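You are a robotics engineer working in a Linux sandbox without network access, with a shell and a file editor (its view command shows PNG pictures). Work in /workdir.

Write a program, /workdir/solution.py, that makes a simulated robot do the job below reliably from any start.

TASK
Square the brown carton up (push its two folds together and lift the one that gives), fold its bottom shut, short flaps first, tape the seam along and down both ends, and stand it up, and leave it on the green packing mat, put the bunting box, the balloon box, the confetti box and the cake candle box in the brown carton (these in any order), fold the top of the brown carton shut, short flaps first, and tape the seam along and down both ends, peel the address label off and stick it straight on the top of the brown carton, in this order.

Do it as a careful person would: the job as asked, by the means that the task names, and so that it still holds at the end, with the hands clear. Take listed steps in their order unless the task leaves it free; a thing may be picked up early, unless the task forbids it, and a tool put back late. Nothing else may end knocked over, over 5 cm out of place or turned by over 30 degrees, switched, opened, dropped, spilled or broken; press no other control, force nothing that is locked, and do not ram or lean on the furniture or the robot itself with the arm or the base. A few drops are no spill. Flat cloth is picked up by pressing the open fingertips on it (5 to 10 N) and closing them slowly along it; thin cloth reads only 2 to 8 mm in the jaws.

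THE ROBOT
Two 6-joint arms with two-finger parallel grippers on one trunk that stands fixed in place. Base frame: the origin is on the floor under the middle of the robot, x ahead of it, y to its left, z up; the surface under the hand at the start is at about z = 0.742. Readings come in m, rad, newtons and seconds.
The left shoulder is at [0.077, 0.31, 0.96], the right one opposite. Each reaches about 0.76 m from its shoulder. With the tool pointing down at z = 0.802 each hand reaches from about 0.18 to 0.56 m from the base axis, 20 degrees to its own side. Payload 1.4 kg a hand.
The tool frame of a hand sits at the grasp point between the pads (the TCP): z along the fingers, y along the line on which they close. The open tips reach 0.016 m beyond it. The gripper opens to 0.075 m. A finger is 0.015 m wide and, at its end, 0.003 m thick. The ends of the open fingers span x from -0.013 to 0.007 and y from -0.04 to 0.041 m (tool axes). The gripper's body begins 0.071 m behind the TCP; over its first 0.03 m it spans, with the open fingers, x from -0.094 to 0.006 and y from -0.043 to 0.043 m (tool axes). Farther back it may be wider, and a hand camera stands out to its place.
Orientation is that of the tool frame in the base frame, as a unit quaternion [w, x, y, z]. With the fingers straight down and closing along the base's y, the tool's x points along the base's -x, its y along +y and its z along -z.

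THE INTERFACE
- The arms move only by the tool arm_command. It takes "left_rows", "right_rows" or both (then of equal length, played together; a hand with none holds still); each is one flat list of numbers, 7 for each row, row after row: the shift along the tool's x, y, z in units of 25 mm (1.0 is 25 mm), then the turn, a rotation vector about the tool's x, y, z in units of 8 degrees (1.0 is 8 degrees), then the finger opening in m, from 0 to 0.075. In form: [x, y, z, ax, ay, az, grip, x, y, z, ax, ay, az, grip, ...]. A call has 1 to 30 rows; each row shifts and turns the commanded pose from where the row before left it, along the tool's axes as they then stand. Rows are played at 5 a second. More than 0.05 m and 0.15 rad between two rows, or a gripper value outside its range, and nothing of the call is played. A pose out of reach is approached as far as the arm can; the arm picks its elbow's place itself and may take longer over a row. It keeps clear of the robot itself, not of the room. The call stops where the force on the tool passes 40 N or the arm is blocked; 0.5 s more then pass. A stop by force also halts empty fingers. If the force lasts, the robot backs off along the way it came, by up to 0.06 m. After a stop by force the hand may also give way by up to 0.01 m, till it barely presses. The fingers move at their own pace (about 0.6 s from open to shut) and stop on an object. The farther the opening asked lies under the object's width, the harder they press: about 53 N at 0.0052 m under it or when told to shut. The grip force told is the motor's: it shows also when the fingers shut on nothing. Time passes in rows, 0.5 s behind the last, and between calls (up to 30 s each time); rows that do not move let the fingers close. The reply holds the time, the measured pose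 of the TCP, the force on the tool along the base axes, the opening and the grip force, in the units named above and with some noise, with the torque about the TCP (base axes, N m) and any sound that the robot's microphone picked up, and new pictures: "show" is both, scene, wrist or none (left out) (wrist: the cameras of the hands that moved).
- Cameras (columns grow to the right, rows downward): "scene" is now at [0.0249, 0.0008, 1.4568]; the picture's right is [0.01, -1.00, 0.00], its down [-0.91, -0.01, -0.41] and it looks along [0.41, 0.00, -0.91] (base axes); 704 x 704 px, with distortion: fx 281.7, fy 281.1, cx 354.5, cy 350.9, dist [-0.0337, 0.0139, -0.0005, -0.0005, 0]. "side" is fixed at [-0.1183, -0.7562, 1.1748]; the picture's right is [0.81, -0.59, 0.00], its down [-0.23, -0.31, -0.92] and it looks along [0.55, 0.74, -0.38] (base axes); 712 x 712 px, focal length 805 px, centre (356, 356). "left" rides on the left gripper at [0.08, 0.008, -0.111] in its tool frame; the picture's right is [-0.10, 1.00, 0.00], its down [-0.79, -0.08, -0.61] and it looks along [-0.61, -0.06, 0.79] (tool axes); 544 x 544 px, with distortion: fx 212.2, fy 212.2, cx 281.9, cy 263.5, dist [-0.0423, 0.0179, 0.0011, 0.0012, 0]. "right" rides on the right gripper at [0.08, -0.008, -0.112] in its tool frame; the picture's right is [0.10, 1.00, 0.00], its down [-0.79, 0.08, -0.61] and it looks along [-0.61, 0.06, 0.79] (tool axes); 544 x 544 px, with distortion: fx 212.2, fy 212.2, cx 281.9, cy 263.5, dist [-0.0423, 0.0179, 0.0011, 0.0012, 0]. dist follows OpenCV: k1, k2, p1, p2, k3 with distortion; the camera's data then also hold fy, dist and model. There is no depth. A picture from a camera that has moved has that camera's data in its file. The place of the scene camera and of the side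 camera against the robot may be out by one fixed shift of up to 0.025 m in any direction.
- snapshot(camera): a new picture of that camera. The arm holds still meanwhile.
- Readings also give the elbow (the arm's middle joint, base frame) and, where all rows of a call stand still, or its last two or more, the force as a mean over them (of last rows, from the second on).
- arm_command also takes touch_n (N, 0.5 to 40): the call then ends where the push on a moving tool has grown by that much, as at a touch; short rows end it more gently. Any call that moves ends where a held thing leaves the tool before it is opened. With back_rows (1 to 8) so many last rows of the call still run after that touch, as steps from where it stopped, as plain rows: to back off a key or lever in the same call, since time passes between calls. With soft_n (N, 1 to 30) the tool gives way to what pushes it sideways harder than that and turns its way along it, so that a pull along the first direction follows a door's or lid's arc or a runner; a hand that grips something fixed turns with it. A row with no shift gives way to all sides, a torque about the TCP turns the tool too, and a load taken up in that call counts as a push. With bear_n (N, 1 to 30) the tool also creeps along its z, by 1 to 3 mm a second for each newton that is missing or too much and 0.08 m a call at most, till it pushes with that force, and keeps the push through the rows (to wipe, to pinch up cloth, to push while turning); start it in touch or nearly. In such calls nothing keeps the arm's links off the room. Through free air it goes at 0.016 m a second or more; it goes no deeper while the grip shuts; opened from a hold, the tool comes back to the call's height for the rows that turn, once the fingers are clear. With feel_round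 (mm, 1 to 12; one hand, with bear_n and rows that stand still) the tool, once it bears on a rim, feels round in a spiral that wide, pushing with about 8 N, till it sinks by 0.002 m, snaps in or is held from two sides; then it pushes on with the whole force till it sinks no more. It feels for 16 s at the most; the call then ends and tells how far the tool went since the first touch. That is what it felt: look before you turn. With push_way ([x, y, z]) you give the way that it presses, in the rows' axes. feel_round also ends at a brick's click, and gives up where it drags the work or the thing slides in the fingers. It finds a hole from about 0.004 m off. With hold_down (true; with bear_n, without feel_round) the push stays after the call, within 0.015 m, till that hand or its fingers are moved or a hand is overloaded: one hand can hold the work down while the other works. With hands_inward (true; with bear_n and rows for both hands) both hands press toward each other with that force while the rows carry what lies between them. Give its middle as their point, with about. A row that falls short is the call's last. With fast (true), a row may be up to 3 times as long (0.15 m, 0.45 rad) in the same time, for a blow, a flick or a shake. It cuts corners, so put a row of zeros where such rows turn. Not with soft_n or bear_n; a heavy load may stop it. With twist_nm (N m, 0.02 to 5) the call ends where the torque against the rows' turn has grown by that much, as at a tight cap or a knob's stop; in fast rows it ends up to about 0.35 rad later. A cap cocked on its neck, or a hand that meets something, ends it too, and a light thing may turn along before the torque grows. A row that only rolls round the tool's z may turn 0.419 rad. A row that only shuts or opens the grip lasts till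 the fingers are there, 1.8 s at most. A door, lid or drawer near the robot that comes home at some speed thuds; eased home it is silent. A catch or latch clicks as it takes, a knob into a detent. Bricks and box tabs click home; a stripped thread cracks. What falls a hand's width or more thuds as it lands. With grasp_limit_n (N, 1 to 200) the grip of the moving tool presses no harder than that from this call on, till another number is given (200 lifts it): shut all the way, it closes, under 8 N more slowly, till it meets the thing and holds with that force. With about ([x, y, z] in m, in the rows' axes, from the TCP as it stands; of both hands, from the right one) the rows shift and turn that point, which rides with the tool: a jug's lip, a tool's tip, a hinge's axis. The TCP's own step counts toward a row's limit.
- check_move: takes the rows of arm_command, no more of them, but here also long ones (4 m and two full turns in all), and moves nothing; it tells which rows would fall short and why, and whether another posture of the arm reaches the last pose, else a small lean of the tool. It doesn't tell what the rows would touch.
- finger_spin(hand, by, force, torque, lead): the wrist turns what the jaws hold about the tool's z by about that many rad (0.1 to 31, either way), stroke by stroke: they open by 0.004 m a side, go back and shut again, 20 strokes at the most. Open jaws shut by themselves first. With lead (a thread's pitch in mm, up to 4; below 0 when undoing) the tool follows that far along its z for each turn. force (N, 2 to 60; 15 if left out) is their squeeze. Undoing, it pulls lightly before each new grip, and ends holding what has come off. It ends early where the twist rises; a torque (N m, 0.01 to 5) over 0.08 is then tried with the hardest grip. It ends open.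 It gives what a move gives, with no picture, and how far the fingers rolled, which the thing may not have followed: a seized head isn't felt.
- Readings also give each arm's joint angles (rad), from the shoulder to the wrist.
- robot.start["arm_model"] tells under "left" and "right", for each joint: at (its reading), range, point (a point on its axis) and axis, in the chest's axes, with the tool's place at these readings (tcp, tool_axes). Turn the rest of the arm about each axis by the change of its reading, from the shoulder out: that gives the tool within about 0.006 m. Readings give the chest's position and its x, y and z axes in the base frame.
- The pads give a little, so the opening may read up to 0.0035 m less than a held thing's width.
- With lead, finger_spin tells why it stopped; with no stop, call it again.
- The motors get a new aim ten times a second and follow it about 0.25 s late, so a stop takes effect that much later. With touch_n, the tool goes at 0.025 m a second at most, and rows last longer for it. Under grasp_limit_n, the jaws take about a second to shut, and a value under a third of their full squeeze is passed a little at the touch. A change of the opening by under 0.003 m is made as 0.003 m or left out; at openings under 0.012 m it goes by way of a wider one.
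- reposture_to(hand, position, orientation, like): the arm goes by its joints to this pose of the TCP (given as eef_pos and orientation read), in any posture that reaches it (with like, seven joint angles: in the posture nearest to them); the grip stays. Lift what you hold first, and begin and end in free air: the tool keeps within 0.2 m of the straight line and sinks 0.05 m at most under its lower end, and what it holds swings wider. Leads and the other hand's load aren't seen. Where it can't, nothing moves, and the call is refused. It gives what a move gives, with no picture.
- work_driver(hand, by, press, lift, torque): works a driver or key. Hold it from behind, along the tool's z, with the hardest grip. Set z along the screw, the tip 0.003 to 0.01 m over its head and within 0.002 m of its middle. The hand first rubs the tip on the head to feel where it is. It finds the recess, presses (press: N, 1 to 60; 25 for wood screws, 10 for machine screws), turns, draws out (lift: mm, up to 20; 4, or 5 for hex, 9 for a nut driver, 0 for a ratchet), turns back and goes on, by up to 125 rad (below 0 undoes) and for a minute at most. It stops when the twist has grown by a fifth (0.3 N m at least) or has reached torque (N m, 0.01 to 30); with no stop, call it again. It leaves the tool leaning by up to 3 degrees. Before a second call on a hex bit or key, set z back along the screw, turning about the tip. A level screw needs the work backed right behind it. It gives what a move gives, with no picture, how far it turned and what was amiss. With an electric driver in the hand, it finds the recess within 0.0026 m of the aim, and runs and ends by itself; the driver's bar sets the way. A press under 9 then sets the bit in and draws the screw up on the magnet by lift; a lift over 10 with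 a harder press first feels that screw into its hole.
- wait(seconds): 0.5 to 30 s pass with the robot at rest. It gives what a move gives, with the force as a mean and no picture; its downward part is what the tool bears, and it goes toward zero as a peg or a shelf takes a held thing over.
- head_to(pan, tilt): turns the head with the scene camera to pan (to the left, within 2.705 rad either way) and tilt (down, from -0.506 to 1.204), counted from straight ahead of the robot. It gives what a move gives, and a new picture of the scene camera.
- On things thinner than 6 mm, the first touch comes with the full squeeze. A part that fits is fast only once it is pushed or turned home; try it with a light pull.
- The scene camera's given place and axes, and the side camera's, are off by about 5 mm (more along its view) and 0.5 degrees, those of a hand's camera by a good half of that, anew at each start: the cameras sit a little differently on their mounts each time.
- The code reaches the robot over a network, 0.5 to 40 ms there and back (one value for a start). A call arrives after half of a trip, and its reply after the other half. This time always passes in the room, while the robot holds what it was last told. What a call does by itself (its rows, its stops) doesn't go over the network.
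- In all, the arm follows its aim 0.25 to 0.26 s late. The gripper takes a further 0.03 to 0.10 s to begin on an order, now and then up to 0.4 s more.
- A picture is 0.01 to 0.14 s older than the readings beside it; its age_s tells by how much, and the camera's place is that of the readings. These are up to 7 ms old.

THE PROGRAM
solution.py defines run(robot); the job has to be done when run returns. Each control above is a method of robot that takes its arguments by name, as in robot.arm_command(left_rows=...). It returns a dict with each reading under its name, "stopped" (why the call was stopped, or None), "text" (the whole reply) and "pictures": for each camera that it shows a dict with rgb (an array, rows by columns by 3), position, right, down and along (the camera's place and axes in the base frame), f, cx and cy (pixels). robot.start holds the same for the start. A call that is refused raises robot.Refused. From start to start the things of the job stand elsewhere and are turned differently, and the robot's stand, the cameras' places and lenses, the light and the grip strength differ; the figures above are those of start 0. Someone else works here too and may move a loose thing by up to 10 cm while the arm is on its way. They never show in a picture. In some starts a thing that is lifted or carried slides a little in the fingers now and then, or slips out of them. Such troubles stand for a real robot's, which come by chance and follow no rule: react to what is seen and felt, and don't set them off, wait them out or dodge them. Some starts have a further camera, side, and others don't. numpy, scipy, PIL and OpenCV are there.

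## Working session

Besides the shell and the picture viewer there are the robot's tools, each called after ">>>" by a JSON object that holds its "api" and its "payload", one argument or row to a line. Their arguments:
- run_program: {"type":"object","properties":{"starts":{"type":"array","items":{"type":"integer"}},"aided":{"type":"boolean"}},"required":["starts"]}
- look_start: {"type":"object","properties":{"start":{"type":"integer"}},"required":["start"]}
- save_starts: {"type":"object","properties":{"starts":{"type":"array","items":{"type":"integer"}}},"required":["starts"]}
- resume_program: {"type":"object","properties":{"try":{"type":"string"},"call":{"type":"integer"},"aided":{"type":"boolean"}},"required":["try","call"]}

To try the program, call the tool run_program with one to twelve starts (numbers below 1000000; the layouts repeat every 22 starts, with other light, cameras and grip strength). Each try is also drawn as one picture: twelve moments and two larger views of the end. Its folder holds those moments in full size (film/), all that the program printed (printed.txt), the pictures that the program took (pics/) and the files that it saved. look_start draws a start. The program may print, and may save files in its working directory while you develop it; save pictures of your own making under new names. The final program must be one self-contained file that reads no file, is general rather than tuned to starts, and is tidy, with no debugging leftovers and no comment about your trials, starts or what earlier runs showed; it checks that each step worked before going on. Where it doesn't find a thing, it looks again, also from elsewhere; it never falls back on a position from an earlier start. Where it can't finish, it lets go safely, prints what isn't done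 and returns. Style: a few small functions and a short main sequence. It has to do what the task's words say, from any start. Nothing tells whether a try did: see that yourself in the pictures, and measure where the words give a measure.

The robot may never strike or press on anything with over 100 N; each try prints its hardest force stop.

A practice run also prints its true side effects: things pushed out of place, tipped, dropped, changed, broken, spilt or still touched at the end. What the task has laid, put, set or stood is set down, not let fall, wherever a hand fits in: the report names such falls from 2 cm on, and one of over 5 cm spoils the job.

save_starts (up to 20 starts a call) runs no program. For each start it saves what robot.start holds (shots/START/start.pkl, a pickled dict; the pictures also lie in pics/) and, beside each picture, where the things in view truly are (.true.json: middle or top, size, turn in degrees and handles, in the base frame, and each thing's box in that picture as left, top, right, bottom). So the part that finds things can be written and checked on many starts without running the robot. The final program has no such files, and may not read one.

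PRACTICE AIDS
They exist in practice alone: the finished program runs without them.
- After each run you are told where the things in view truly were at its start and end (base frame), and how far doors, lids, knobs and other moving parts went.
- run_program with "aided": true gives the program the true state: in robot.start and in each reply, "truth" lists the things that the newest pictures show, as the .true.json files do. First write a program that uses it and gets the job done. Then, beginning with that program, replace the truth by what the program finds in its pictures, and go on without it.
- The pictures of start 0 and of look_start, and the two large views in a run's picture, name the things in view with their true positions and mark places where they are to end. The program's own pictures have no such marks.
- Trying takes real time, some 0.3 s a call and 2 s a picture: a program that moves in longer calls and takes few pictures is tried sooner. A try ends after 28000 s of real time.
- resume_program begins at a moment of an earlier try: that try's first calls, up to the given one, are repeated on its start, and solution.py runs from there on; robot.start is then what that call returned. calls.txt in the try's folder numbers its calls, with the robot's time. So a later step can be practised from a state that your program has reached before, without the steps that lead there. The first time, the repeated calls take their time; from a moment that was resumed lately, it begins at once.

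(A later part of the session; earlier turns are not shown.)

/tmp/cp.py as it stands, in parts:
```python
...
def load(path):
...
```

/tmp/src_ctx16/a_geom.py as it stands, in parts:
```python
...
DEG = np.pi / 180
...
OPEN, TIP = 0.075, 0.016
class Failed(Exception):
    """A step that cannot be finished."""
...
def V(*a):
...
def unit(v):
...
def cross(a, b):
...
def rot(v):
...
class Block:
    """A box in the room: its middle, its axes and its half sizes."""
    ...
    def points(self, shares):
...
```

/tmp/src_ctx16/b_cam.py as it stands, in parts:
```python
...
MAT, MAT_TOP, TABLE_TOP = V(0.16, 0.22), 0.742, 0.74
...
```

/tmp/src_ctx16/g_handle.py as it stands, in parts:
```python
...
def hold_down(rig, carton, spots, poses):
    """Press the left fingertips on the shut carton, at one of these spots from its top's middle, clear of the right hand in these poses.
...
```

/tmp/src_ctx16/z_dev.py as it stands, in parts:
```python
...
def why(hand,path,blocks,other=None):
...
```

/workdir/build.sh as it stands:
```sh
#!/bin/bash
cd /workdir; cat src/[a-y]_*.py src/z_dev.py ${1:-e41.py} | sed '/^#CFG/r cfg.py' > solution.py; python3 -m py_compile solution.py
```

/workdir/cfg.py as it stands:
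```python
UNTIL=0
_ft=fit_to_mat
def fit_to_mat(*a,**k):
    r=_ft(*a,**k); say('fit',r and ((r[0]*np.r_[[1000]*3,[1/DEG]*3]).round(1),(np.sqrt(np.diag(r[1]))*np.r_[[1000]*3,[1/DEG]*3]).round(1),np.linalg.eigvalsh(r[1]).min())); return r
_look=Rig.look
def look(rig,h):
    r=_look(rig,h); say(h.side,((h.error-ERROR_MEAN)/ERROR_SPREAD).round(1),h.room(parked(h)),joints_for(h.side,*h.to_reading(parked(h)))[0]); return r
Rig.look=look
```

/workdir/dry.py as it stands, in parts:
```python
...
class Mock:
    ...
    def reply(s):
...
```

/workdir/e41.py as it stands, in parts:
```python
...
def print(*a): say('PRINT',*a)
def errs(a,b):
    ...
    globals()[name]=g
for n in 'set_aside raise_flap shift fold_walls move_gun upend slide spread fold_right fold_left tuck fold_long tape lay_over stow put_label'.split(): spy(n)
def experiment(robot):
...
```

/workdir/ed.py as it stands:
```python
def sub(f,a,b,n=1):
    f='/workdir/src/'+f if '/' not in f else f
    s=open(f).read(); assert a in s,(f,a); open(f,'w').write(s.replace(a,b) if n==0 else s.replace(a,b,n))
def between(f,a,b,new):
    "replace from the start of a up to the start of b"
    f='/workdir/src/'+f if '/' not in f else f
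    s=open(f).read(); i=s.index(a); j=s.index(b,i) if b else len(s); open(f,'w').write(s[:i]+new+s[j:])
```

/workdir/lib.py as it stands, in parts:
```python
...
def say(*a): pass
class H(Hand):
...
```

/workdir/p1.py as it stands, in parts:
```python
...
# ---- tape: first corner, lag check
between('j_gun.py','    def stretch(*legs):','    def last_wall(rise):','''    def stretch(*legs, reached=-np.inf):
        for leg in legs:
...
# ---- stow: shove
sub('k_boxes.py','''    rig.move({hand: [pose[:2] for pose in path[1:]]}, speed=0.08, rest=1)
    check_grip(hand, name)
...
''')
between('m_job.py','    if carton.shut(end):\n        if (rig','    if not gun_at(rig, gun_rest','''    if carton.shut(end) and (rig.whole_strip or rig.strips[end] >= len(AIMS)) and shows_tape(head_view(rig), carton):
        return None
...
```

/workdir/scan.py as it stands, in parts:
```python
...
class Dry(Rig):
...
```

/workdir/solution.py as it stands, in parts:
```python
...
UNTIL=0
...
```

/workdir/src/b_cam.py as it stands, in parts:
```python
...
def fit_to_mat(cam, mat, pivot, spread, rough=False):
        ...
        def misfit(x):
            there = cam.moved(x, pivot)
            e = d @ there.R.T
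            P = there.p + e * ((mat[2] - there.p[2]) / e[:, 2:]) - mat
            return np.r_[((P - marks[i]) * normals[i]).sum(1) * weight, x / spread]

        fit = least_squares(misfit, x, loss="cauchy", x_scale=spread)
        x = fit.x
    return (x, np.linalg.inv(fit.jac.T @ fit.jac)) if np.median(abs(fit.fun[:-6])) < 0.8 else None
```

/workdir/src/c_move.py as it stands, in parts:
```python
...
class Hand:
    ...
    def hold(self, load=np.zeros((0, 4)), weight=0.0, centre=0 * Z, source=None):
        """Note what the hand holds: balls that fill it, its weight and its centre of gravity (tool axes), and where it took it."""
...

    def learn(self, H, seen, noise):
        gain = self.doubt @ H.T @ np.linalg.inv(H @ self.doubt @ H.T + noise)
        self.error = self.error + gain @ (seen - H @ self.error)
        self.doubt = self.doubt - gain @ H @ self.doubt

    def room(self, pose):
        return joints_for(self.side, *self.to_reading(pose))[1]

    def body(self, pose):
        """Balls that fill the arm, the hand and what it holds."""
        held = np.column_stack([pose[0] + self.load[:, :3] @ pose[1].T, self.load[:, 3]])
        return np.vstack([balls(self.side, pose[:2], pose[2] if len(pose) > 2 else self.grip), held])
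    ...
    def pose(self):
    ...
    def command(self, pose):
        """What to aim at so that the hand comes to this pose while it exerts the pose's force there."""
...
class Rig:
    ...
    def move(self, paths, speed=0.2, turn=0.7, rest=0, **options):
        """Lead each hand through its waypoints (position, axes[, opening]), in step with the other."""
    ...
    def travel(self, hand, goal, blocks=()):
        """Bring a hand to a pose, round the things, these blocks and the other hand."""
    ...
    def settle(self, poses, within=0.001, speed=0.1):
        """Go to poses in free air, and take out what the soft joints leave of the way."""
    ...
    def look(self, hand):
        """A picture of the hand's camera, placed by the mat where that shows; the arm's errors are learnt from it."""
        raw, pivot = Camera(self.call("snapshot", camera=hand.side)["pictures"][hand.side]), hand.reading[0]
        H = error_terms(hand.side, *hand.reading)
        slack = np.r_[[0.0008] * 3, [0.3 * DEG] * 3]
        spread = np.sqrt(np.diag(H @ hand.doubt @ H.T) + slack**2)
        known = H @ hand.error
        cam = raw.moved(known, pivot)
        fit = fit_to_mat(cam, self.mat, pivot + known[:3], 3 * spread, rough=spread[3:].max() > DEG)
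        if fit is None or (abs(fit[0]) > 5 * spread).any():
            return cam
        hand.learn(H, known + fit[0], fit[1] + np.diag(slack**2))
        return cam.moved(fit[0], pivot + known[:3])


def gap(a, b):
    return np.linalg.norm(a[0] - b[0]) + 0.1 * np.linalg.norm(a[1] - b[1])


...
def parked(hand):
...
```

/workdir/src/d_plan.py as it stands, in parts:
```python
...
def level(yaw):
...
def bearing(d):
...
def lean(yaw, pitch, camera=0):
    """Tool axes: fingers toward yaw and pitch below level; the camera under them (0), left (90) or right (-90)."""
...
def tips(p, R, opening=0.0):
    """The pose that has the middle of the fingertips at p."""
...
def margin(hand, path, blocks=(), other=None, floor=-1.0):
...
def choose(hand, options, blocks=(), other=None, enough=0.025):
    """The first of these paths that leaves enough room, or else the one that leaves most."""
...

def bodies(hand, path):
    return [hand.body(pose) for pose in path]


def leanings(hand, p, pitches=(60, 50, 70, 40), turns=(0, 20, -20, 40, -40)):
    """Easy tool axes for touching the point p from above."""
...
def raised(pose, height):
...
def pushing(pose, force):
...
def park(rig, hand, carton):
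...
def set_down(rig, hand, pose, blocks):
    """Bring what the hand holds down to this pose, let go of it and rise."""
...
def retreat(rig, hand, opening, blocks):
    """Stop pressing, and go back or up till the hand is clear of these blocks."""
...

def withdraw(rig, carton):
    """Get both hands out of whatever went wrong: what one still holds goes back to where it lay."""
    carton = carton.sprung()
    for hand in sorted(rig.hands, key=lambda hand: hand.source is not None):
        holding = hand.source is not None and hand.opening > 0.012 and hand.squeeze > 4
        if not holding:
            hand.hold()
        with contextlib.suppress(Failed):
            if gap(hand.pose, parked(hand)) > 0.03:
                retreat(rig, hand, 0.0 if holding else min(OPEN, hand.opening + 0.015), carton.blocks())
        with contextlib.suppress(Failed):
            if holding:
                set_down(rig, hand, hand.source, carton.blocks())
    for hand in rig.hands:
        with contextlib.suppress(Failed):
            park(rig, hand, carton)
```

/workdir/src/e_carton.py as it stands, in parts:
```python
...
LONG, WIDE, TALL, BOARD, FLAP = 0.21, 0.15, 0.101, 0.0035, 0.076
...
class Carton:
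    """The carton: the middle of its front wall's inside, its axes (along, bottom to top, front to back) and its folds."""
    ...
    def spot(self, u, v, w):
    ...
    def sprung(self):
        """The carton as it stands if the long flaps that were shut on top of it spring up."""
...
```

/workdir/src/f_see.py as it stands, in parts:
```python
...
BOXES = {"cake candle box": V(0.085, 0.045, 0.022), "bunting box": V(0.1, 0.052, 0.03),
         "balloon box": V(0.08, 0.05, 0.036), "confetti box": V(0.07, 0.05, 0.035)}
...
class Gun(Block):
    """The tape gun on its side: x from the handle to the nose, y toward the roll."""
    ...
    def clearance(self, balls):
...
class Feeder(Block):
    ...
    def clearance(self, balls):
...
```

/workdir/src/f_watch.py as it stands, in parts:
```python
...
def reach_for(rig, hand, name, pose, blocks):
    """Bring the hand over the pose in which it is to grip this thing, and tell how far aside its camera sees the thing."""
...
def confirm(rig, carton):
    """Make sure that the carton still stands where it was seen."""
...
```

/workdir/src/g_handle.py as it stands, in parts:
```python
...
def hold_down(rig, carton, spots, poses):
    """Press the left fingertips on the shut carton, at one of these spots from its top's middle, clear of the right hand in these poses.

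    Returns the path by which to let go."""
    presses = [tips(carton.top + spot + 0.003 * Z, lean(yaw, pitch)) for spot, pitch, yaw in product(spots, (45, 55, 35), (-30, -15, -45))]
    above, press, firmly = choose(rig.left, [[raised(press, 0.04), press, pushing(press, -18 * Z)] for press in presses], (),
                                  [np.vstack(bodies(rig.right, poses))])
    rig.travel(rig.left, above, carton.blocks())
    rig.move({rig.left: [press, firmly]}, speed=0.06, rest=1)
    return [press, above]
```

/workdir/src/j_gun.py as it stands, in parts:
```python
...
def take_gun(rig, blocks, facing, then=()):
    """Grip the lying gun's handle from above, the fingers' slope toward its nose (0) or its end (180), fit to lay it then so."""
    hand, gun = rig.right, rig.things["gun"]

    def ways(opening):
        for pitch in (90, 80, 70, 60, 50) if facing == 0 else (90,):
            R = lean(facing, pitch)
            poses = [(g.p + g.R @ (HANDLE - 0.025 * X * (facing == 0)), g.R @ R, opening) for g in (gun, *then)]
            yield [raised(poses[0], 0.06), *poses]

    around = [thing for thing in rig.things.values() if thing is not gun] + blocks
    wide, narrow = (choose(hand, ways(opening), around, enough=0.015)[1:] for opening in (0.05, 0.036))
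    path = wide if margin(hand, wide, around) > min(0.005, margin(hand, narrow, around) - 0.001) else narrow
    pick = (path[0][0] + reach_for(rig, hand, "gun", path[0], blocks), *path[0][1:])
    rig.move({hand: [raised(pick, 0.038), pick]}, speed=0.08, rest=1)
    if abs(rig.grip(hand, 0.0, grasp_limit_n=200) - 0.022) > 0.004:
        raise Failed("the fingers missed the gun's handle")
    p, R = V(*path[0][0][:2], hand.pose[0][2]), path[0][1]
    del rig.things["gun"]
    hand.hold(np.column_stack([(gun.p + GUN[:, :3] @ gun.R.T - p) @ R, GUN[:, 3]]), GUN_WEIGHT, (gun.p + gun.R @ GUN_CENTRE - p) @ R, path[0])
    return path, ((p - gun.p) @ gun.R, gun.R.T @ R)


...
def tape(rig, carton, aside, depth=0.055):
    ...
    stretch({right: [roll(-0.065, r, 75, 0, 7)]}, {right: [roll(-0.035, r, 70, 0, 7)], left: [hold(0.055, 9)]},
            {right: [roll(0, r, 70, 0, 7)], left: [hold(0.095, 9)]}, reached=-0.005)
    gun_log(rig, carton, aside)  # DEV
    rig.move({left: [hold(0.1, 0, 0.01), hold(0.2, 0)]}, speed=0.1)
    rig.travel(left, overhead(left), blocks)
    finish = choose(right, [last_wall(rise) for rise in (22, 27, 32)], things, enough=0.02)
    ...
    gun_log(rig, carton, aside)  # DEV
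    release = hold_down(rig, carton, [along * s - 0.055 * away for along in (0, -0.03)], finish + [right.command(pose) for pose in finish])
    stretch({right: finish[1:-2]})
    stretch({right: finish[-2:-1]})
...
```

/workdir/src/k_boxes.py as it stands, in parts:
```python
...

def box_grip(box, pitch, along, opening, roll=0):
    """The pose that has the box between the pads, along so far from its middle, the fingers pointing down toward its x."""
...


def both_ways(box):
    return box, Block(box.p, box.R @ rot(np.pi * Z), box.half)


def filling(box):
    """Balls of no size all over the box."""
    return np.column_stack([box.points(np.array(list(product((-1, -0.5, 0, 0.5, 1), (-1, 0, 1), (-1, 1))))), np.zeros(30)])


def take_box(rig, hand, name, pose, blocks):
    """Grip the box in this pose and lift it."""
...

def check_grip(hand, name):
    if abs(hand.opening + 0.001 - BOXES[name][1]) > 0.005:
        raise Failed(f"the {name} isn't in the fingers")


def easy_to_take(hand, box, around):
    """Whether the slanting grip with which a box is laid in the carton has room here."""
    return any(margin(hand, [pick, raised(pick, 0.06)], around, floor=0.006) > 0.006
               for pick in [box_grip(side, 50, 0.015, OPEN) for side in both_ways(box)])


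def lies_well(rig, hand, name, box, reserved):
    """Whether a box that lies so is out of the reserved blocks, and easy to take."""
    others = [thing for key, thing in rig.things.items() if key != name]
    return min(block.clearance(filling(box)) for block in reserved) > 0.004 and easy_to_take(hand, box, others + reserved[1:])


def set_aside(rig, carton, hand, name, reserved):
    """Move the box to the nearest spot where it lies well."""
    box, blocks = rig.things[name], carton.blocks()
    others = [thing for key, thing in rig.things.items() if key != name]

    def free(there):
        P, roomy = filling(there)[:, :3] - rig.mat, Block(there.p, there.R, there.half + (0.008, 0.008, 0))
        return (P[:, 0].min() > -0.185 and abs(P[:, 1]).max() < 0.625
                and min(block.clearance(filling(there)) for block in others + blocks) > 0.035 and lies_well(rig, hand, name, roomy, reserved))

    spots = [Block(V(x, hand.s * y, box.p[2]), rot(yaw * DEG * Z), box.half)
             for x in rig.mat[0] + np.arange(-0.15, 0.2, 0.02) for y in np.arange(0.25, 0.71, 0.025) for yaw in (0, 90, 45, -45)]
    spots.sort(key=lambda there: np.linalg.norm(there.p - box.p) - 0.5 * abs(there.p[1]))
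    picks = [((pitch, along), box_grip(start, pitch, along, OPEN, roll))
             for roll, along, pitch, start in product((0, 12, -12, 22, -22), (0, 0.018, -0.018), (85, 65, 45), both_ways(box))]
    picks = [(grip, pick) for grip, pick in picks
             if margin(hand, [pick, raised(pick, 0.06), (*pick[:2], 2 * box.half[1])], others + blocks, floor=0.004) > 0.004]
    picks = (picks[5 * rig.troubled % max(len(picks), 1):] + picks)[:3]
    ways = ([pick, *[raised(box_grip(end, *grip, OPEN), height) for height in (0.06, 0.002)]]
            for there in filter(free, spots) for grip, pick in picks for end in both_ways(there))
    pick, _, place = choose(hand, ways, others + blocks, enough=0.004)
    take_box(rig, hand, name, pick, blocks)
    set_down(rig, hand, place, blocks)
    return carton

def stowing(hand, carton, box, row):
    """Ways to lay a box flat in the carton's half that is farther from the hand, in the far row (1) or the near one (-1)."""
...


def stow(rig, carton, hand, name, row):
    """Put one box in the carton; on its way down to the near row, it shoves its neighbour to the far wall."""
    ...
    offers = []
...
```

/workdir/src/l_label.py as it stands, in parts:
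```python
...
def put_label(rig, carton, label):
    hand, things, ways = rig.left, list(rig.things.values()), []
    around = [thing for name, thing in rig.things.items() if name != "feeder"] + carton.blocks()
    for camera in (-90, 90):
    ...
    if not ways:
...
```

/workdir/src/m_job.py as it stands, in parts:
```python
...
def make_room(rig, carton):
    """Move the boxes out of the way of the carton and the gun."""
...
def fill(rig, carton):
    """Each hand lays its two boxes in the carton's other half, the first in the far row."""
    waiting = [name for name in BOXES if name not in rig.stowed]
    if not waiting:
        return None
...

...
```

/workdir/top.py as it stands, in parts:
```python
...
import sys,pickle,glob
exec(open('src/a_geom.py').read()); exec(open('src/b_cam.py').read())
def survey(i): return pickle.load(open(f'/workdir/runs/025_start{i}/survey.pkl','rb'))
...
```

```bash
cd /workdir; cp -r src /tmp/src_ctx17; cat > /tmp/f1.py <<'EOF'
import sys; sys.path.insert(0,'/workdir')
from ed import *
# calibration
sub('b_cam.py',"np.linalg.inv(fit.jac.T @ fit.jac))","np.linalg.inv(fit.jac.T @ fit.jac + np.diag(spread**-2)))")
between('c_move.py',"    def learn(self","    def room(self",'''    def learn(self, H, seen, noise):
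        """Take in one measure of the errors, unless it is far from all that is known; tells whether it did."""
        news, weight = seen - H @ self.error, np.linalg.inv(H @ self.doubt @ H.T + noise)
        say('   chi %.1f' % (news @ weight @ news))  # DEV
        if news @ weight @ news > 40:
            return False
        gain = self.doubt @ H.T @ weight
        self.error, self.doubt = self.error + gain @ news, self.doubt - gain @ H @ self.doubt
        return True

''')
between('c_move.py',"        if fit is None or (abs(fit[0])","\n\ndef gap(",'''        if fit is None or not hand.learn(H, known + fit[0], fit[1] + np.diag(slack**2)):
            return cam
        return cam.moved(fit[0], pivot + known[:3])
''')
# hold_down
sub('g_handle.py',"product(spots, (45, 55, 35), (-30, -15, -45))","product(spots, (45, 50, 55), (-30, -15, -45))")
sub('j_gun.py',"    release = hold_down(rig, carton, [along * s - 0.055 * away for along in (0, -0.03)], finish + [right.command(pose) for pose in finish])",
"""    release = hold_down(rig, carton, [along * s - across * away for across in (0.055, 0.062) for along in (0, 0.03, -0.03)],
                        finish + [right.command(pose) for pose in finish])""")
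# withdraw
between('d_plan.py',"def withdraw(",None,'''def withdraw(rig, carton):
    """Get both hands out of whatever went wrong, an empty one first: what one still holds goes back to where it lay."""
    carton = carton.sprung()
    full = [hand for hand in rig.hands if hand.source is not None and hand.opening > 0.012 and hand.squeeze > 4]
    for hands in ([hand for hand in rig.hands if hand not in full], full):
        for hand in hands:
            if hand not in full:
                hand.hold()
            with contextlib.suppress(Failed):
                if gap(hand.pose, parked(hand)) > 0.03:
                    retreat(rig, hand, 0.0 if hand in full else min(OPEN, hand.opening + 0.015), carton.blocks())
            with contextlib.suppress(Failed):
                if hand in full:
                    set_down(rig, hand, hand.source, carton.blocks())
        for hand in hands:
            with contextlib.suppress(Failed):
                park(rig, hand, carton)
''')
# boxes
between('k_boxes.py',"def box_grip(","def both_ways",'''def box_grip(box, pitch, along, opening):
    """The pose that has the box between the pads, along so far from its middle, the fingers pointing down toward its x."""
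    return box.p + box.R @ V(along, 0, max(box.half[2] - 0.008, 0.019 - box.half[2])), box.R @ lean(0, pitch), opening


''')
between('k_boxes.py',"def check_grip(","def stowing",'''def check_grip(hand, name):
    """Make sure that the fingers hold the box by its width or, if it lay on its side, by its height."""
    if not (abs(hand.opening + 0.001 - BOXES[name][1:]) < (0.005, 0.003)).any():
        raise Failed(f"the {name} isn't in the fingers")


def all_but(rig, name):
    return [thing for key, thing in rig.things.items() if key != name]


def lies_well(rig, hand, name, box, reserved, spare=0.0):
    """Whether a box that lies so is out of the reserved blocks, with room for the slanting grip that lays it in the carton."""
    picks = [box_grip(side, 50, 0.015, OPEN) for side in both_ways(box)]
    return (min(block.clearance(filling(box)) for block in reserved) > 0.004 + spare
            and any(margin(hand, [pick, raised(pick, 0.06)], all_but(rig, name) + reserved[1:], floor=0.004) > 0.004 + spare for pick in picks))


def well_on_table(rig, box):
    P = filling(box)[:, :3] - rig.mat
    return P[:, 0].min() > -0.185 and abs(P[:, 1]).max() < 0.625


def picks_for(hand, box, around):
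    """The grips that have room round the box, each as how it slants and where along, and as a pose."""
    for opening, along, pitch, side in product((OPEN, 2 * box.half[1] + 0.013), (0, 0.018, -0.018), (85, 65, 45), both_ways(box)):
        pick = box_grip(side, pitch, along, opening)
        if margin(hand, [pick, raised(pick, 0.06), (*pick[:2], 2 * box.half[1])], around, floor=0.003) > 0.003:
            yield (pitch, along), pick


def drag(rig, carton, hand, name):
    """Draw the box, with the fingertips on its top, to where there is more room round it."""
    box, around = rig.things[name], all_but(rig, name) + carton.blocks()

    def moved(step):
        return Block(box.p + step, box.R, box.half)

    def room(step):
        return min(block.clearance(filling(moved(step))) for block in around)

    def way(step, along, R):
        press = tips(box.points(V(along, 0, 1)) + 0.001 * Z, R, 0.016)
        end = (press[0] + step, *press[1:])
        return [raised(press, 0.04), press, pushing(press, -6 * Z), pushing(end, 2.5 * unit(step) - 6 * Z), end, raised(end, 0.04)]

    steps = [length * level(heading * DEG) for length in (0.035, 0.055, 0.08) for heading in range(0, 360, 30)]
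    steps = [step for step in steps if min(room(step * t) for t in (0.3, 0.6, 1)) > min(room(0 * Z), 0.005) - 0.002
             and (well_on_table(rig, moved(step)) or step @ (rig.mat - box.p) > 0.015)]
    steps.sort(key=lambda step: 100 * np.linalg.norm(step) - len(list(picks_for(hand, moved(step), around))))
    path = choose(hand, (way(step, along, R) for step in steps[:8] for along in (0, 0.5, -0.5)
                         for R in leanings(hand, box.p, (70, 50, 35), (0, 40, -40, 80))), around, enough=0.004)
    say('   drag', (path[3][0] - path[1][0]) * 1000, '%.3f' % margin(hand, path, around))  # DEV
    reach_for(rig, hand, name, path[1], carton.blocks())
    rig.move({hand: path[1:]}, speed=0.04)
    rig.things[name] = moved(path[3][0] - path[1][0])
    return carton


def set_aside(rig, carton, hand, name, reserved):
    """Move the box to the nearest spot where it lies well; where it can't be taken, drag it first."""
    box, around = rig.things[name], all_but(rig, name) + carton.blocks()

    def free(there):
        return (well_on_table(rig, there) and min(block.clearance(filling(there)) for block in around) > 0.035
                and lies_well(rig, hand, name, there, reserved, 0.007))

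    spots = [Block(V(x, hand.s * y, box.p[2]), rot(yaw * DEG * Z), box.half)
             for x in rig.mat[0] + np.arange(-0.15, 0.2, 0.02) for y in np.arange(0.25, 0.71, 0.025) for yaw in (0, 90, 45, -45)]
    spots.sort(key=lambda there: np.linalg.norm(there.p - box.p) - 0.5 * abs(there.p[1]))
    picks = list(picks_for(hand, box, around))
    if not picks or rig.troubled % 4 == 3:
        return drag(rig, carton, hand, name)
    picks = (picks[5 * rig.troubled % len(picks):] + picks)[:3]
    ways = ([pick, *[raised(box_grip(end, *grip, pick[2]), height) for height in (0.06, 0.002)]]
            for there in filter(free, spots) for grip, pick in picks for end in both_ways(there))
    pick, _, place = choose(hand, ways, around, enough=0.003)
    take_box(rig, hand, name, pick, carton.blocks())
    set_down(rig, hand, place, carton.blocks())
    return carton


''')
between('k_boxes.py',"def stow(rig",None,'''def lower(rig, carton, hand, name, path, shove):
    """Take the held box down along the path into the carton; with shove, it pushes the box beside it to the far wall on its way."""
    rig.travel(hand, (*path[0][:2], 0.0), carton.blocks())
    rig.settle({hand: path[0][:2]}, within=0.002)
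    confirm(rig, carton)
    down, away = [pose[:2] for pose in path[1:]], cross(carton.seam, Z)
    if shove:
        low = raised(down[-1], 2 * list(rig.stowed.values())[-1].half[2] - 0.008)
        down[-1:-1] = [low, (low[0] + away * ((carton.middle - low[0]) @ away - 0.004), low[1]), low]
    rig.move({hand: down[:2]}, speed=0.08)
    for nearer, within in ((0, 0.01), (0.006, 0.01), (0.011, 0.045)):
        rig.move({hand: [(p - nearer * away, R) for p, R in down[2:]]}, speed=0.08, rest=1)
        check_grip(hand, name)
        if hand.pose[0][2] < down[-1][0][2] + within:
            return
    raise Failed(f"the {name} doesn't go down")


def count_in(rig, carton, name, box):
    """Note that this box lies so in the carton."""
    rig.things.pop(name, None)
    rig.stowed[name] = Block((V(*box.p[:2], MAT_TOP + 2 * BOARD + box.half[2]) - carton.p) @ carton.R, carton.R.T @ box.R, box.half - 0.004 * Y)


def stow(rig, carton, hand, name, row):
    """Put one box in the carton, in the far row (1) or the near one (-1)."""
    box, blocks = rig.things[name], carton.blocks()
    around = all_but(rig, name) + blocks
    inside = blocks + [Block(carton.spot(*block.p), carton.R @ block.R, block.half) for block in rig.stowed.values()]
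    offers = []
    for there, grip, path in stowing(hand, carton, box, row):
        room = margin(hand, path, blocks if rig.troubled > 1 else inside, floor=-0.005)
        for side in both_ways(box):
            pick = box_grip(side, *grip, OPEN)
            offers.append((min(room + 0.005, margin(hand, [pick, raised(pick, 0.06)], around)), pick, there, path))
    room, pick, there, path = max(offers, key=lambda offer: offer[0])
    say('   stow', name, '%.3f' % room, why(hand, path, inside), '|', why(hand, [pick, raised(pick, 0.06)], around))  # DEV
    if room < -0.003:
        raise Failed(f"there is no room to put the {name} in")
    take_box(rig, hand, name, pick, blocks)
    try:
        lower(rig, carton, hand, name, path, row < 0)
    except Failed:
        if "left the tool" in rig.reply["text"] or hand.opening < 0.012:
            rig.things[name] = Block(V(*hand.pose[0][:2], box.p[2]), box.R, box.half)
        raise
    hand.hold()
    count_in(rig, carton, name, Block(there.p + 0.008 * (row > 0) * cross(carton.seam, Z), rot(bearing(carton.seam) * Z), box.half))
    rig.grip(hand, path[-1][2])
    rig.move({hand: path[-2::-1]}, speed=0.1)
    return carton
''')
sub('m_job.py','''    waiting = [name for name in BOXES if name not in rig.stowed]
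''','''    for name in set(BOXES) & set(rig.things):
        if (abs((rig.things[name].p - carton.middle) @ carton.R) < V(LONG, TALL, WIDE) / 2 + 0.012).all():
            count_in(rig, carton, name, rig.things[name])
    waiting = [name for name in BOXES if name not in rig.stowed]
''')
sub('j_gun.py',"around = [thing for thing in rig.things.values() if thing is not gun] + blocks",'around = all_but(rig, "gun") + blocks')
sub('l_label.py','around = [thing for name, thing in rig.things.items() if name != "feeder"] + carton.blocks()','around = all_but(rig, "feeder") + carton.blocks()')
sub('k_boxes.py','''def all_but(rig, name):
    return [thing for key, thing in rig.things.items() if key != name]


''','')
sub('d_plan.py','def bodies(hand','''def all_but(rig, name):
    return [thing for key, thing in rig.things.items() if key != name]


def bodies(hand''')
sub('../e41.py' if 0 else '/workdir/e41.py',"'set_aside raise_flap","'drag set_aside raise_flap")
EOF
python3 /tmp/f1.py; echo "RESUME=[]" > cfg.py; ./build.sh; head -5 lib.py; time python3 k18.py
```

```text
import glob
exec(''.join(open(f).read() for f in sorted(glob.glob('/workdir/src/[a-y]_*.py'))))
np.set_printoptions(precision=3, suppress=True, linewidth=170)
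def say(*a): pass
class H(Hand):
0 [ 0.435 -0.05 ] 4s 2; 5; 6; 2; 5; 5; 1; 1
1 [0.485 0.   ] 5s 3; 5; 6; 2; 5; 5; 1; 1
2 [0.485 0.   ] 4s 2; 5; 6; 2; 5; 5; 1; 1
3 [0.435 0.1  ] 4s 2; 5; 6; 2; 5; 5; 1; 1
4 [0.585 0.1  ] 7s 4; 5; 6; 2; 5; 5; 1; 1
5 [0.435 0.   ] 4s 2; 5; 6; 2; 5; 5; 1; 1
6 [ 0.485 -0.05 ] 4s 3; 5; 6; 2; 5; 5; 1; 1
7 [0.435 0.05 ] 4s 2; 5; 6; 2; 5; 5; 1; 1
8 [0.535 0.05 ] 6s 3; 5; 6; 2; 5; 5; 1; 1
9 [ 0.535 -0.05 ] 5s 2; 5; 6; 2; 5; 5; 1; 1
10 [ 0.535 -0.05 ] 4s 3; 5; 6; 2; 5; 5; 1; 1
11 [0.535 0.05 ] 5s 1; 5; 6; 2; 5; 5; 1; 1
12 [0.485 0.1  ] 4s 3; 5; 6; 2; 5; 5; 1; 1
13 [0.485 0.1  ] 5s 3; 5; 6; 2; 5; 5; 1; 1
14 [0.485 0.05 ] 6s 2; 5; 6; 2; 5; 5; 1; 1
15 [0.485 0.05 ] 4s 4; 5; 6; 2; 5; 5; 1; 1
16 [ 0.485 -0.1  ] 6s 3; 5; 6; 2; 5; 5; 1; 1
17 [0.485 0.1  ] 4s 3; 5; 6; 2; 5; 5; 1; 1
18 [0.435 0.   ] 4s 1; 6; 6; 2; 5; 5; 1; 1
19 [ 0.435 -0.05 ] 5s 2; 5; 6; 2; 5; 5; 1; 1
20 [0.485 0.   ] 4s 1; 5; 6; 2; 5; 5; 1; 1
21 [0.485 0.05 ] 4s 2; 5; 6; 2; 5; 5; 1; 1
real	0m53.770s
user	1m28.757s
sys	0m0.205s
```

```bash
cd /workdir; grep -H "has moved" runs/09*_start*/log.txt | grep '!!' | cut -c1-170; cat > k31.py <<'EOF'
from scan import *
import pickle,sys,traceback,time
from multiprocessing import Pool
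LAY=pickle.load(open('LAY.pkl','rb')); lib.confirm=lambda *a:0; lib.check_grip=lambda *a:0; lib.reach_for=lambda rig,h,n,p,b:(rig.travel(h,raised(p,0.06),b),np.zeros(3))[1]
Dry.routes='-r' in sys.argv
_sd=lib.set_down
def sd(rig,h,p,b): rig.last=p; _sd(rig,h,p,b)
lib.set_down=sd
_dr=lib.drag
def dr(rig,*a): rig.drags+=1; return _dr(rig,*a)
lib.drag=dr
def one(seed):
    rng=np.random.default_rng(seed); i=seed%22; d=LAY[i]; rig=Dry(d['mat']); rig.things={k:(lib.Feeder if k=="feeder" else Block)(*b) if k!="gun" else lib.Gun(*b[:2]) for k,b in d['things'].items()}; rig.gun_home=rig.things['gun']; rig.stowed={}; rig.troubled=rig.peels=rig.drags=0; c=Carton(*d['carton'])
    name=list(BOXES)[rng.integers(4)]; b=rig.things[name]
    for _ in range(100):
        n=Block(b.p+rng.uniform(0.05,0.1)*level(rng.uniform(0,7)),rot(rng.uniform(-0.3,0.3)*Z)@b.R,b.half)
        F=np.column_stack([n.points(np.array(list(product(np.linspace(-1,1,9),np.linspace(-1,1,5),(-1,1))))),np.zeros(90)])
        if min(t.clearance(F) for t in lib.all_but(rig,name)+c.blocks())>0.004 and F[:,0].min()>rig.mat[0]-0.19: break
    rig.things[name]=n; k=0; errs=[]
    while k<12:
        k+=1
        try:
            e=lib.make_room(rig,c); rig.troubled=0
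            if e is None: break
        except Failed as e: rig.troubled+=1; errs.append('%s %s'%(e,[f.name for f in traceback.extract_tb(sys.exc_info()[2])][2:])); continue
        for h in rig.hands: h.hold(); park(rig,h,c)
        for nm in BOXES:
            if nm not in rig.things: p,R=rig.last[:2]; rig.things[nm]=Block(V(*p[:2],0.74+BOXES[nm][2]/2),rot(bearing(cross(R[:,1],Z))*Z),BOXES[nm]/2)
    return seed,i,name,n.p[:2],k,rig.drags,errs[:2]
if __name__=='__main__':
  with Pool(2) as p:
    R=p.map(one,range(int(sys.argv[1]),int(sys.argv[2])),1)
  print('n',len(R),'with drags',sum(r[5]>0 for r in R),'failed',sum(r[4]>=12 for r in R))
  for r in R:
    if r[5] or r[6] or r[4]>7: print(*r)
EOF
time python3 k31.py 0 200
```

```text
runs/090_start23/log.txt:!! trouble the balloon box has moved ['make_room', 'g', 'set_aside', 'take_box', 'reach_for']
runs/090_start26/log.txt:!! trouble the confetti box has moved ['make_room', 'g', 'set_aside', 'take_box', 'reach_for']
runs/090_start29/log.txt:!! trouble the balloon box has moved ['fill', 'g', 'stow', 'take_box', 'reach_for']
runs/099_start34/log.txt:!! trouble the bunting box has moved ['make_room', 'g', 'set_aside', 'take_box', 'reach_for']
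runs/099_start36/log.txt:!! trouble the balloon box has moved ['make_room', 'g', 'set_aside', 'take_box', 'reach_for']
runs/099_start37/log.txt:!! trouble the confetti box has moved ['make_room', 'g', 'set_aside', 'take_box', 'reach_for']
runs/099_start39/log.txt:!! trouble the cake candle box has moved ['make_room', 'g', 'set_aside', 'take_box', 'reach_for']
runs/099_start45/log.txt:!! trouble the confetti box has moved ['<lambda>', 'close', 'make_room', 'g', 'set_aside', 'take_box', 'reach_for']
runs/099_start65/log.txt:!! trouble the cake candle box has moved ['make_room', 'g', 'set_aside', 'take_box', 'reach_for']
n 200 with drags 28 failed 2
4 4 balloon box [ 0.54  -0.173] 5 1 []
12 12 balloon box [ 0.403 -0.062] 5 1 []
16 16 balloon box [ 0.47  -0.347] 5 1 []
26 4 confetti box [ 0.431 -0.384] 12 3 ["there is no room for the right hand ['set_aside', 'choose']", "there is no room for the right hand ['set_aside', 'choose']"]
27 5 cake candle box [0.683 0.192] 4 1 []
28 6 balloon box [ 0.387 -0.336] 5 1 []
35 13 cake candle box [0.476 0.455] 4 1 []
36 14 bunting box [0.467 0.403] 3 1 []
45 1 confetti box [ 0.469 -0.377] 5 1 []
48 4 cake candle box [0.681 0.337] 5 1 []
58 14 balloon box [ 0.376 -0.154] 4 2 []
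69 3 cake candle box [0.529 0.522] 4 1 []
70 4 balloon box [ 0.438 -0.179] 5 1 []
80 14 confetti box [ 0.436 -0.341] 5 1 []
82 16 balloon box [ 0.481 -0.371] 5 1 []
102 14 bunting box [0.466 0.366] 4 1 []
104 16 balloon box [ 0.418 -0.307] 9 5 []
112 2 cake candle box [0.611 0.247] 5 1 []
114 4 cake candle box [0.544 0.363] 5 1 []
124 14 confetti box [ 0.465 -0.311] 4 1 []
136 4 confetti box [ 0.459 -0.388] 12 3 ["there is no room for the right hand ['set_aside', 'choose']", "there is no room for the right hand ['set_aside', 'choose']"]
139 7 bunting box [0.501 0.581] 4 1 []
146 14 confetti box [ 0.459 -0.306] 4 1 []
168 14 bunting box [0.441 0.377] 3 1 []
180 4 cake candle box [0.55  0.326] 5 1 []
187 11 balloon box [ 0.456 -0.12 ] 3 1 []
190 14 bunting box [0.44  0.438] 3 1 []
196 20 bunting box [0.485 0.33 ] 3 1 []
real	1m21.021s
user	2m26.239s
sys	0m0.151s
```

```bash
cd /workdir; cat > /tmp/f2.py <<'EOF'
import sys; sys.path.insert(0,'/workdir')
from ed import *
sub('k_boxes.py','''    def free(there):
        return (well_on_table(rig, there) and min(block.clearance(filling(there)) for block in around) > 0.035
                and lies_well(rig, hand, name, there, reserved, 0.007))
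''','''    def free(there, spare):
        return (well_on_table(rig, there) and min(block.clearance(filling(there)) for block in around) > 0.02 + 2 * spare
                and lies_well(rig, hand, name, there, reserved, spare))
''')
sub('k_boxes.py',"for there in filter(free, spots) for grip","for spare in (0.008, 0.003) for there in spots if free(there, spare) for grip")
EOF
python3 /tmp/f2.py; cat > /tmp/t.py <<'EOF'
import sys; sys.path.insert(0,'/workdir'); sys.argv=sys.argv[:1]
from k31 import *
_say=lib.say
lib.say=lambda *a: print(*a) if a[0].strip() in('drag','choose') else 0
_sa=lib.set_aside
def sa(rig,c,h,n,r): print('aside',n,rig.things[n].p,round(bearing(rig.things[n].R[:,0])/DEG),rig.troubled); return _sa(rig,c,h,n,r)
lib.set_aside=sa
for s in (26,136,104): 
    print({k:(b[0][:2],round(bearing(b[1][:,0])/DEG)) for k,b in LAY[s%22]['things'].items()}); print(one(s))
EOF
python3 /tmp/t.py
```

```text
{'cake candle box': (array([0.601, 0.357]), 18), 'bunting box': (array([0.55 , 0.485]), -72), 'balloon box': (array([ 0.476, -0.213]), 83), 'confetti box': (array([ 0.501, -0.326]), 75), 'feeder': (array([0.799, 0.386]), -40), 'gun': (array([ 0.717, -0.236]), 6), 'board': (array([0.973, 0.036]), 0)}
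aside bunting box [0.55  0.485 0.755] -72 0
   drag [-30.311 -17.5     0.   ] 0.050
aside cake candle box [0.601 0.357 0.751] 18 0
aside balloon box [ 0.476 -0.213  0.758] 83 0
aside balloon box [ 0.476 -0.213  0.758] 83 1
aside balloon box [ 0.476 -0.213  0.758] 83 2
aside balloon box [ 0.476 -0.213  0.758] 83 3
   drag [35.  0.  0.] 0.048
aside balloon box [ 0.511 -0.213  0.758] 83 0
aside balloon box [ 0.511 -0.213  0.758] 83 1
aside balloon box [ 0.511 -0.213  0.758] 83 2
aside balloon box [ 0.511 -0.213  0.758] 83 3
   drag [-17.5   -30.311   0.   ] 0.048
aside balloon box [ 0.493 -0.243  0.758] 83 0
aside balloon box [ 0.493 -0.243  0.758] 83 1
(26, 4, 'confetti box', array([ 0.431, -0.384]), 12, 3, ["there is no room for the right hand ['sa', 'set_aside', 'choose']", "there is no room for the right hand ['sa', 'set_aside', 'choose']"])
{'cake candle box': (array([0.601, 0.357]), 18), 'bunting box': (array([0.55 , 0.485]), -72), 'balloon box': (array([ 0.476, -0.213]), 83), 'confetti box': (array([ 0.501, -0.326]), 75), 'feeder': (array([0.799, 0.386]), -40), 'gun': (array([ 0.717, -0.236]), 6), 'board': (array([0.973, 0.036]), 0)}
aside bunting box [0.55  0.485 0.755] -72 0
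   drag [-30.311 -17.5     0.   ] 0.050
aside confetti box [ 0.459 -0.388  0.757] 80 0
aside cake candle box [0.601 0.357 0.751] 18 0
aside balloon box [ 0.476 -0.213  0.758] 83 0
aside balloon box [ 0.476 -0.213  0.758] 83 1
aside balloon box [ 0.476 -0.213  0.758] 83 2
aside balloon box [ 0.476 -0.213  0.758] 83 3
   drag [35.  0.  0.] 0.048
aside balloon box [ 0.511 -0.213  0.758] 83 0
aside balloon box [ 0.511 -0.213  0.758] 83 1
aside balloon box [ 0.511 -0.213  0.758] 83 2
aside balloon box [ 0.511 -0.213  0.758] 83 3
   drag [17.5   30.311  0.   ] 0.048
aside balloon box [ 0.528 -0.183  0.758] 83 0
(136, 4, 'confetti box', array([ 0.459, -0.388]), 12, 3, ["there is no room for the right hand ['sa', 'set_aside', 'choose']", "there is no room for the right hand ['sa', 'set_aside', 'choose']"])
{'cake candle box': (array([0.475, 0.133]), -60), 'bunting box': (array([0.418, 0.315]), -83), 'balloon box': (array([ 0.413, -0.391]), 19), 'confetti box': (array([ 0.438, -0.481]), -93), 'feeder': (array([0.69 , 0.204]), 2), 'gun': (array([ 0.668, -0.47 ]), -2), 'board': (array([ 0.854, -0.098]), 0)}
aside confetti box [ 0.438 -0.481  0.757] -93 0
aside balloon box [ 0.418 -0.307  0.758] 7 0
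   drag [-17.5    30.311   0.   ] 0.022
aside balloon box [ 0.401 -0.276  0.758] 7 0
   drag [-17.5    30.311   0.   ] 0.022
aside balloon box [ 0.383 -0.246  0.758] 7 0
   drag [-17.5    30.311   0.   ] 0.022
aside balloon box [ 0.366 -0.216  0.758] 7 0
   drag [-17.5    30.311   0.   ] 0.022
aside balloon box [ 0.348 -0.186  0.758] 7 0
   drag [ 0. 55.  0.] 0.022
aside cake candle box [0.475 0.133 0.751] -60 0
aside balloon box [ 0.348 -0.131  0.758] 7 0
   choose right 0.003 [ 0.087  0.01  -0.996] [-0.99  -0.113 -0.087] blk14/ball1@0 0.003, blk10/ball1@0 0.008, blk12/ball1@0 0.021
(104, 16, 'balloon box', array([ 0.418, -0.307]), 9, 5, [])
```

```bash
cd /workdir; cat > /tmp/f3.py <<'EOF'
import sys; sys.path.insert(0,'/workdir')
from ed import *
sub('k_boxes.py','''box.points(np.array(list(product((-1, -0.5, 0, 0.5, 1), (-1, 0, 1), (-1, 1))))), np.zeros(30)])''','''box.points(np.array(list(product((-1, -0.5, 0, 0.5, 1), (-1, 0, 1), (-0.7, 1))))), np.zeros(30)])''')
sub('k_boxes.py',"> 0.02 + 2 * spare","> 0.007 + 3.5 * spare")
sub('k_boxes.py',"for spare in (0.008, 0.003)","for spare in (0.008, 0.004, 0.0015)")
sub('k_boxes.py','''if min(room(step * t) for t in (0.3, 0.6, 1)) > min(room(0 * Z), 0.005) - 0.002
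''','''if min(room(step * 0.3), room(step * 0.6), room(step) - 0.006) > min(room(0 * Z), 0.003) - 0.001
''')
sub('k_boxes.py',"np.linalg.norm(there.p - box.p) - 0.5 * abs(there.p[1]))","np.linalg.norm(there.p - box.p) - 0.9 * abs(there.p[1]))")
EOF
python3 /tmp/f3.py; time python3 k31.py 0 400
```

```text
n 400 with drags 60 failed 1
4 4 balloon box [ 0.54  -0.173] 5 1 []
12 12 balloon box [ 0.403 -0.062] 5 1 []
16 16 balloon box [ 0.47  -0.347] 5 1 []
26 4 confetti box [ 0.431 -0.384] 4 1 []
27 5 cake candle box [0.683 0.192] 4 1 []
28 6 balloon box [ 0.387 -0.336] 5 1 []
35 13 cake candle box [0.476 0.455] 4 1 []
36 14 bunting box [0.467 0.403] 3 1 []
45 1 confetti box [ 0.469 -0.377] 5 1 []
48 4 cake candle box [0.681 0.337] 5 1 []
58 14 balloon box [ 0.376 -0.154] 4 2 []
69 3 cake candle box [0.529 0.522] 4 1 []
70 4 balloon box [ 0.438 -0.179] 5 1 []
80 14 confetti box [ 0.436 -0.341] 5 1 []
82 16 balloon box [ 0.481 -0.371] 5 1 []
102 14 bunting box [0.466 0.366] 4 1 []
104 16 balloon box [ 0.418 -0.307] 12 11 ["there is no room for the right hand ['set_aside', 'dr', 'drag', 'choose']", "there is no room for the right hand ['set_aside', 'dr', 'drag', 'choose']"]
112 2 cake candle box [0.611 0.247] 5 1 []
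114 4 cake candle box [0.544 0.363] 5 1 []
124 14 confetti box [ 0.465 -0.311] 4 1 []
136 4 confetti box [ 0.459 -0.388] 5 1 []
139 7 bunting box [0.501 0.581] 4 1 []
146 14 confetti box [ 0.459 -0.306] 4 1 []
168 14 bunting box [0.441 0.377] 3 1 []
180 4 cake candle box [0.55  0.326] 5 1 []
187 11 balloon box [ 0.456 -0.12 ] 3 1 []
190 14 bunting box [0.44  0.438] 3 1 []
196 20 bunting box [0.485 0.33 ] 3 1 []
202 4 cake candle box [0.661 0.318] 5 1 []
204 6 balloon box [ 0.43  -0.325] 5 1 []
208 10 confetti box [ 0.449 -0.37 ] 4 1 []
211 13 cake candle box [0.445 0.441] 4 1 []
219 21 cake candle box [0.582 0.428] 3 1 []
224 4 confetti box [ 0.475 -0.383] 5 1 []
232 12 balloon box [ 0.355 -0.093] 5 1 []
234 14 bunting box [0.368 0.472] 3 1 []
236 16 balloon box [ 0.478 -0.381] 5 1 []
246 4 balloon box [ 0.483 -0.125] 5 1 []
254 12 bunting box [0.53 0.41] 5 1 []
256 14 bunting box [0.353 0.442] 3 1 []
268 4 balloon box [ 0.472 -0.154] 5 1 []
270 6 balloon box [ 0.442 -0.322] 5 1 []
278 14 balloon box [ 0.367 -0.195] 3 1 []
291 5 cake candle box [0.658 0.21 ] 4 1 []
312 4 cake candle box [0.561 0.399] 5 1 []
328 20 bunting box [0.502 0.341] 3 1 []
334 4 balloon box [ 0.541 -0.188] 5 1 []
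335 5 cake candle box [0.632 0.215] 4 1 []
344 14 cake candle box [0.623 0.465] 3 1 []
346 16 balloon box [ 0.482 -0.349] 5 1 []
350 20 bunting box [0.487 0.314] 3 1 []
356 4 cake candle box [0.631 0.312] 6 1 []
361 9 balloon box [ 0.433 -0.265] 4 1 []
362 10 balloon box [ 0.472 -0.228] 5 1 []
364 12 balloon box [ 0.463 -0.151] 5 1 []
366 14 cake candle box [0.642 0.443] 4 2 []
378 4 balloon box [ 0.506 -0.165] 5 1 []
388 14 bunting box [0.466 0.343] 4 1 []
390 16 balloon box [ 0.478 -0.381] 5 1 []
394 20 bunting box [0.5   0.366] 4 1 []
real	2m8.730s
user	3m56.888s
sys	0m0.184s
```

```bash
cd /workdir; cat > cfg.py <<'EOF'
RESUME=['/workdir/runs/099_start65/cp_02.pkl','/workdir/runs/099_start39/cp_01.pkl','/workdir/runs/099_start34/cp_02.pkl']; UNTIL=1
EOF
./build.sh; for s in "65 48" "39 35" "34 54"; do set -- $s; grep "^$2 " runs/099_start$1/calls.txt; done
```

```text
48 85.7 s snapshot
35 58.5 s snapshot
54 85.7 s snapshot
```

>>> {"api": "resume_program", "payload": {
  "try": "099_start65",
  "call": 48,
  "aided": true
}}

```text
start 65: the program ran to its end; ended at 132 s after 27 calls; force stops 0; side effects: none; picture: runs/101_start65/film.png
truly, at the start (base frame, m): brown carton middle [0.435, 0.126, 0.744], turned -69.0 degrees; green packing mat top [0.485, 0.05, 0.742], turned -90.0 degrees; bunting box middle [0.424, 0.372, 0.755], turned -150.0 degrees; brown carton inside top [0.393, 0.11, 0.82], turned -69.0 degrees; balloon box middle [0.39, -0.248, 0.758], turned 7.0 degrees; confetti box middle [0.38, -0.388, 0.757], turned 83.0 degrees; cake candle box middle [0.528, 0.408, 0.751], turned -172.0 degrees; address label middle [0.631, 0.358, 0.816], turned -123.0 degrees; red tape gun middle [0.6, -0.285, 0.769],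 turned 20.0 degrees; brown carton right bottom flap middle [0.422, -0.072, 0.746], turned to -0.0 degrees (shut 90.0, open 0.0); brown carton back bottom flap middle [0.407, -0.046, 0.753], turned to 0.0 degrees (shut 90.0, open 0.0)
truly, at the end (base frame, m): brown carton middle [0.435, 0.126, 0.744], turned -69.0 degrees; green packing mat top [0.485, 0.05, 0.742], turned -90.0 degrees; bunting box middle [0.424, 0.372, 0.755], turned -150.0 degrees; brown carton inside top [0.393, 0.11, 0.82], turned -69.0 degrees; balloon box middle [0.375, -0.496, 0.758], turned 87.0 degrees; confetti box middle [0.38, -0.388, 0.757], turned 83.0 degrees; cake candle box middle [0.511, 0.426, 0.751], turned -165.0 degrees; address label middle [0.631, 0.358, 0.816], turned -123.0 degrees
truly, parts that move: brown carton right bottom flap turns from 90 (shut) to 0 (open) degrees: -0 at the start, -0 to -0 on the way, -0 at the end; brown carton back bottom flap turns from 90 (shut) to 0 (open) degrees: 0 at the start, 0 to 0 on the way, 0 at the end; brown carton left wall turns from 90 (shut) to 0 (open) degrees: 2 at the start, 2 to 2 on the way, 2 at the end; brown carton left top flap turns from 90 (shut) to 0 (open) degrees: 0 at the start, 0 to 0 on the way, 0 at the end; brown carton left bottom flap turns from 90 (shut) to 0 (open) degrees: 0 at the start, 0 to 0 on the way, 0 at the end; brown carton front top flap turns from 90 (shut) to 0 (open) degrees: 0 at the start, 0 to 0 on the way, 0 at the end; brown carton front bottom flap turns from 90 (shut) to 0 (open) degrees: 0 at the start, 0 to 0 on the way, 0 at the end; brown carton back wall turns from 90 (shut) to 0 (open) degrees: 178 at the start, 178 to 178 on the way, 178 at the end
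DONE
```

```bash
cd /workdir; cut -c1-200 runs/101_start65/log.txt; cut -c1-200 runs/101_start65/trace.txt | head -20; cat > cfg.py <<'EOF'
RESUME=['/workdir/runs/099_start39/cp_01.pkl','/workdir/runs/099_start34/cp_02.pkl']; UNTIL=1
EOF
./build.sh
```

```text
resume /workdir/runs/099_start65/cp_02.pkl
== cp 02 call 48
> set_aside cake candle box
> drag cake candle box
   drag [-40.     69.282   0.   ] 0.011
   chi 5.2
   wrist cake candle box 0.89 best 0.95 at -4 open 0.016 [-0. -4.  0.]
[58] C [0.435, 0.126, 0.744] y-69.0 t0
     guess d [2 0 0] yaw 0.0 skew 0.0 flaps [0] | fit d [2 0 0] yaw 0.0 skew 0.0 flaps [0] misfit 0.001
== cp 03 call 58
> set_aside balloon box
   wrist balloon box 0.95 best 0.95 at 0 open 0.075 [-1. -2.  0.]
   refind balloon box False (np.float64(0.8069990815857953), array([ 0.372, -0.499,  0.758]))
[75] C [0.435, 0.126, 0.744] y-69.0 t0
     guess d [2 0 0] yaw -0.0 skew 0.0 flaps [0] | fit d [2 0 0] yaw -0.0 skew 0.0 flaps [0] misfit 0.001
== cp 04 call 75
DONE
49 90s drag/reach_for/travel rows11 | L tip [544 359 823] f [-1  0  0] o 0.0149 
50 91s drag/reach_for/settle rows2 | L tip [544 358 809] f [1 0 1] o 0.0149 
51 92s drag/reach_for/settle rows2 | L tip [545 357 805] f [-1  0  0] o 0.0149 
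52 93s drag/reach_for/settle rows2 | L tip [548 357 808] f [-2  0  0] o 0.0149 
53 0s drag/reach_for/look snapshot left 
54 100s make_room/set_aside/drag rows30 | L tip [509 424 795] f [-1  0 -1] o 0.0149 
55 100s make_room/set_aside/drag rows1 | L tip [510 424 803] f [ 1 -1  0] o 0.0149 
56 103s park/travel rows10 | L tip [200 502 974] f [ 0  0 -2] o 0.0149 
57 0s see/head_view snapshot scene 
58 0s seen_log/true_carton/tell snapshot side 
59 110s take_box/reach_for/travel rows9 | R tip [ 387 -255  810] f [ 0 -1  0] o 0.0750 
60 111s take_box/reach_for/settle rows2 | R tip [ 387 -254  795] f [-1  0  0] o 0.0750 
61 112s take_box/reach_for/settle rows2 | R tip [ 387 -253  796] f [0 0 0] o 0.0750 
62 0s take_box/reach_for/look snapshot right 
63 113s make_room/set_aside/take_box rows4 | R tip [ 387 -252  755] f [ 0 -1  0] o 0.0750 
64 116s set_aside/take_box/grip rows2 | R tip [ 387 -252  753] f [0 0 0] o 0.0502 
65 117s make_room/set_aside/take_box rows3 | R tip [ 387 -252  813] f [ 0  0 -1] o 0.0502 
66 121s set_aside/set_down/travel rows14 | R tip [ 370 -499  816] f [-2  2 -1] o 0.0502 
67 122s set_aside/set_down/settle rows2 | R tip [ 371 -499  816] f [-1  1 -1] o 0.0502 
68 122s set_aside/set_down/settle rows2 | R tip [ 371 -500  814] f [-1  1  0] o 0.0502 
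```

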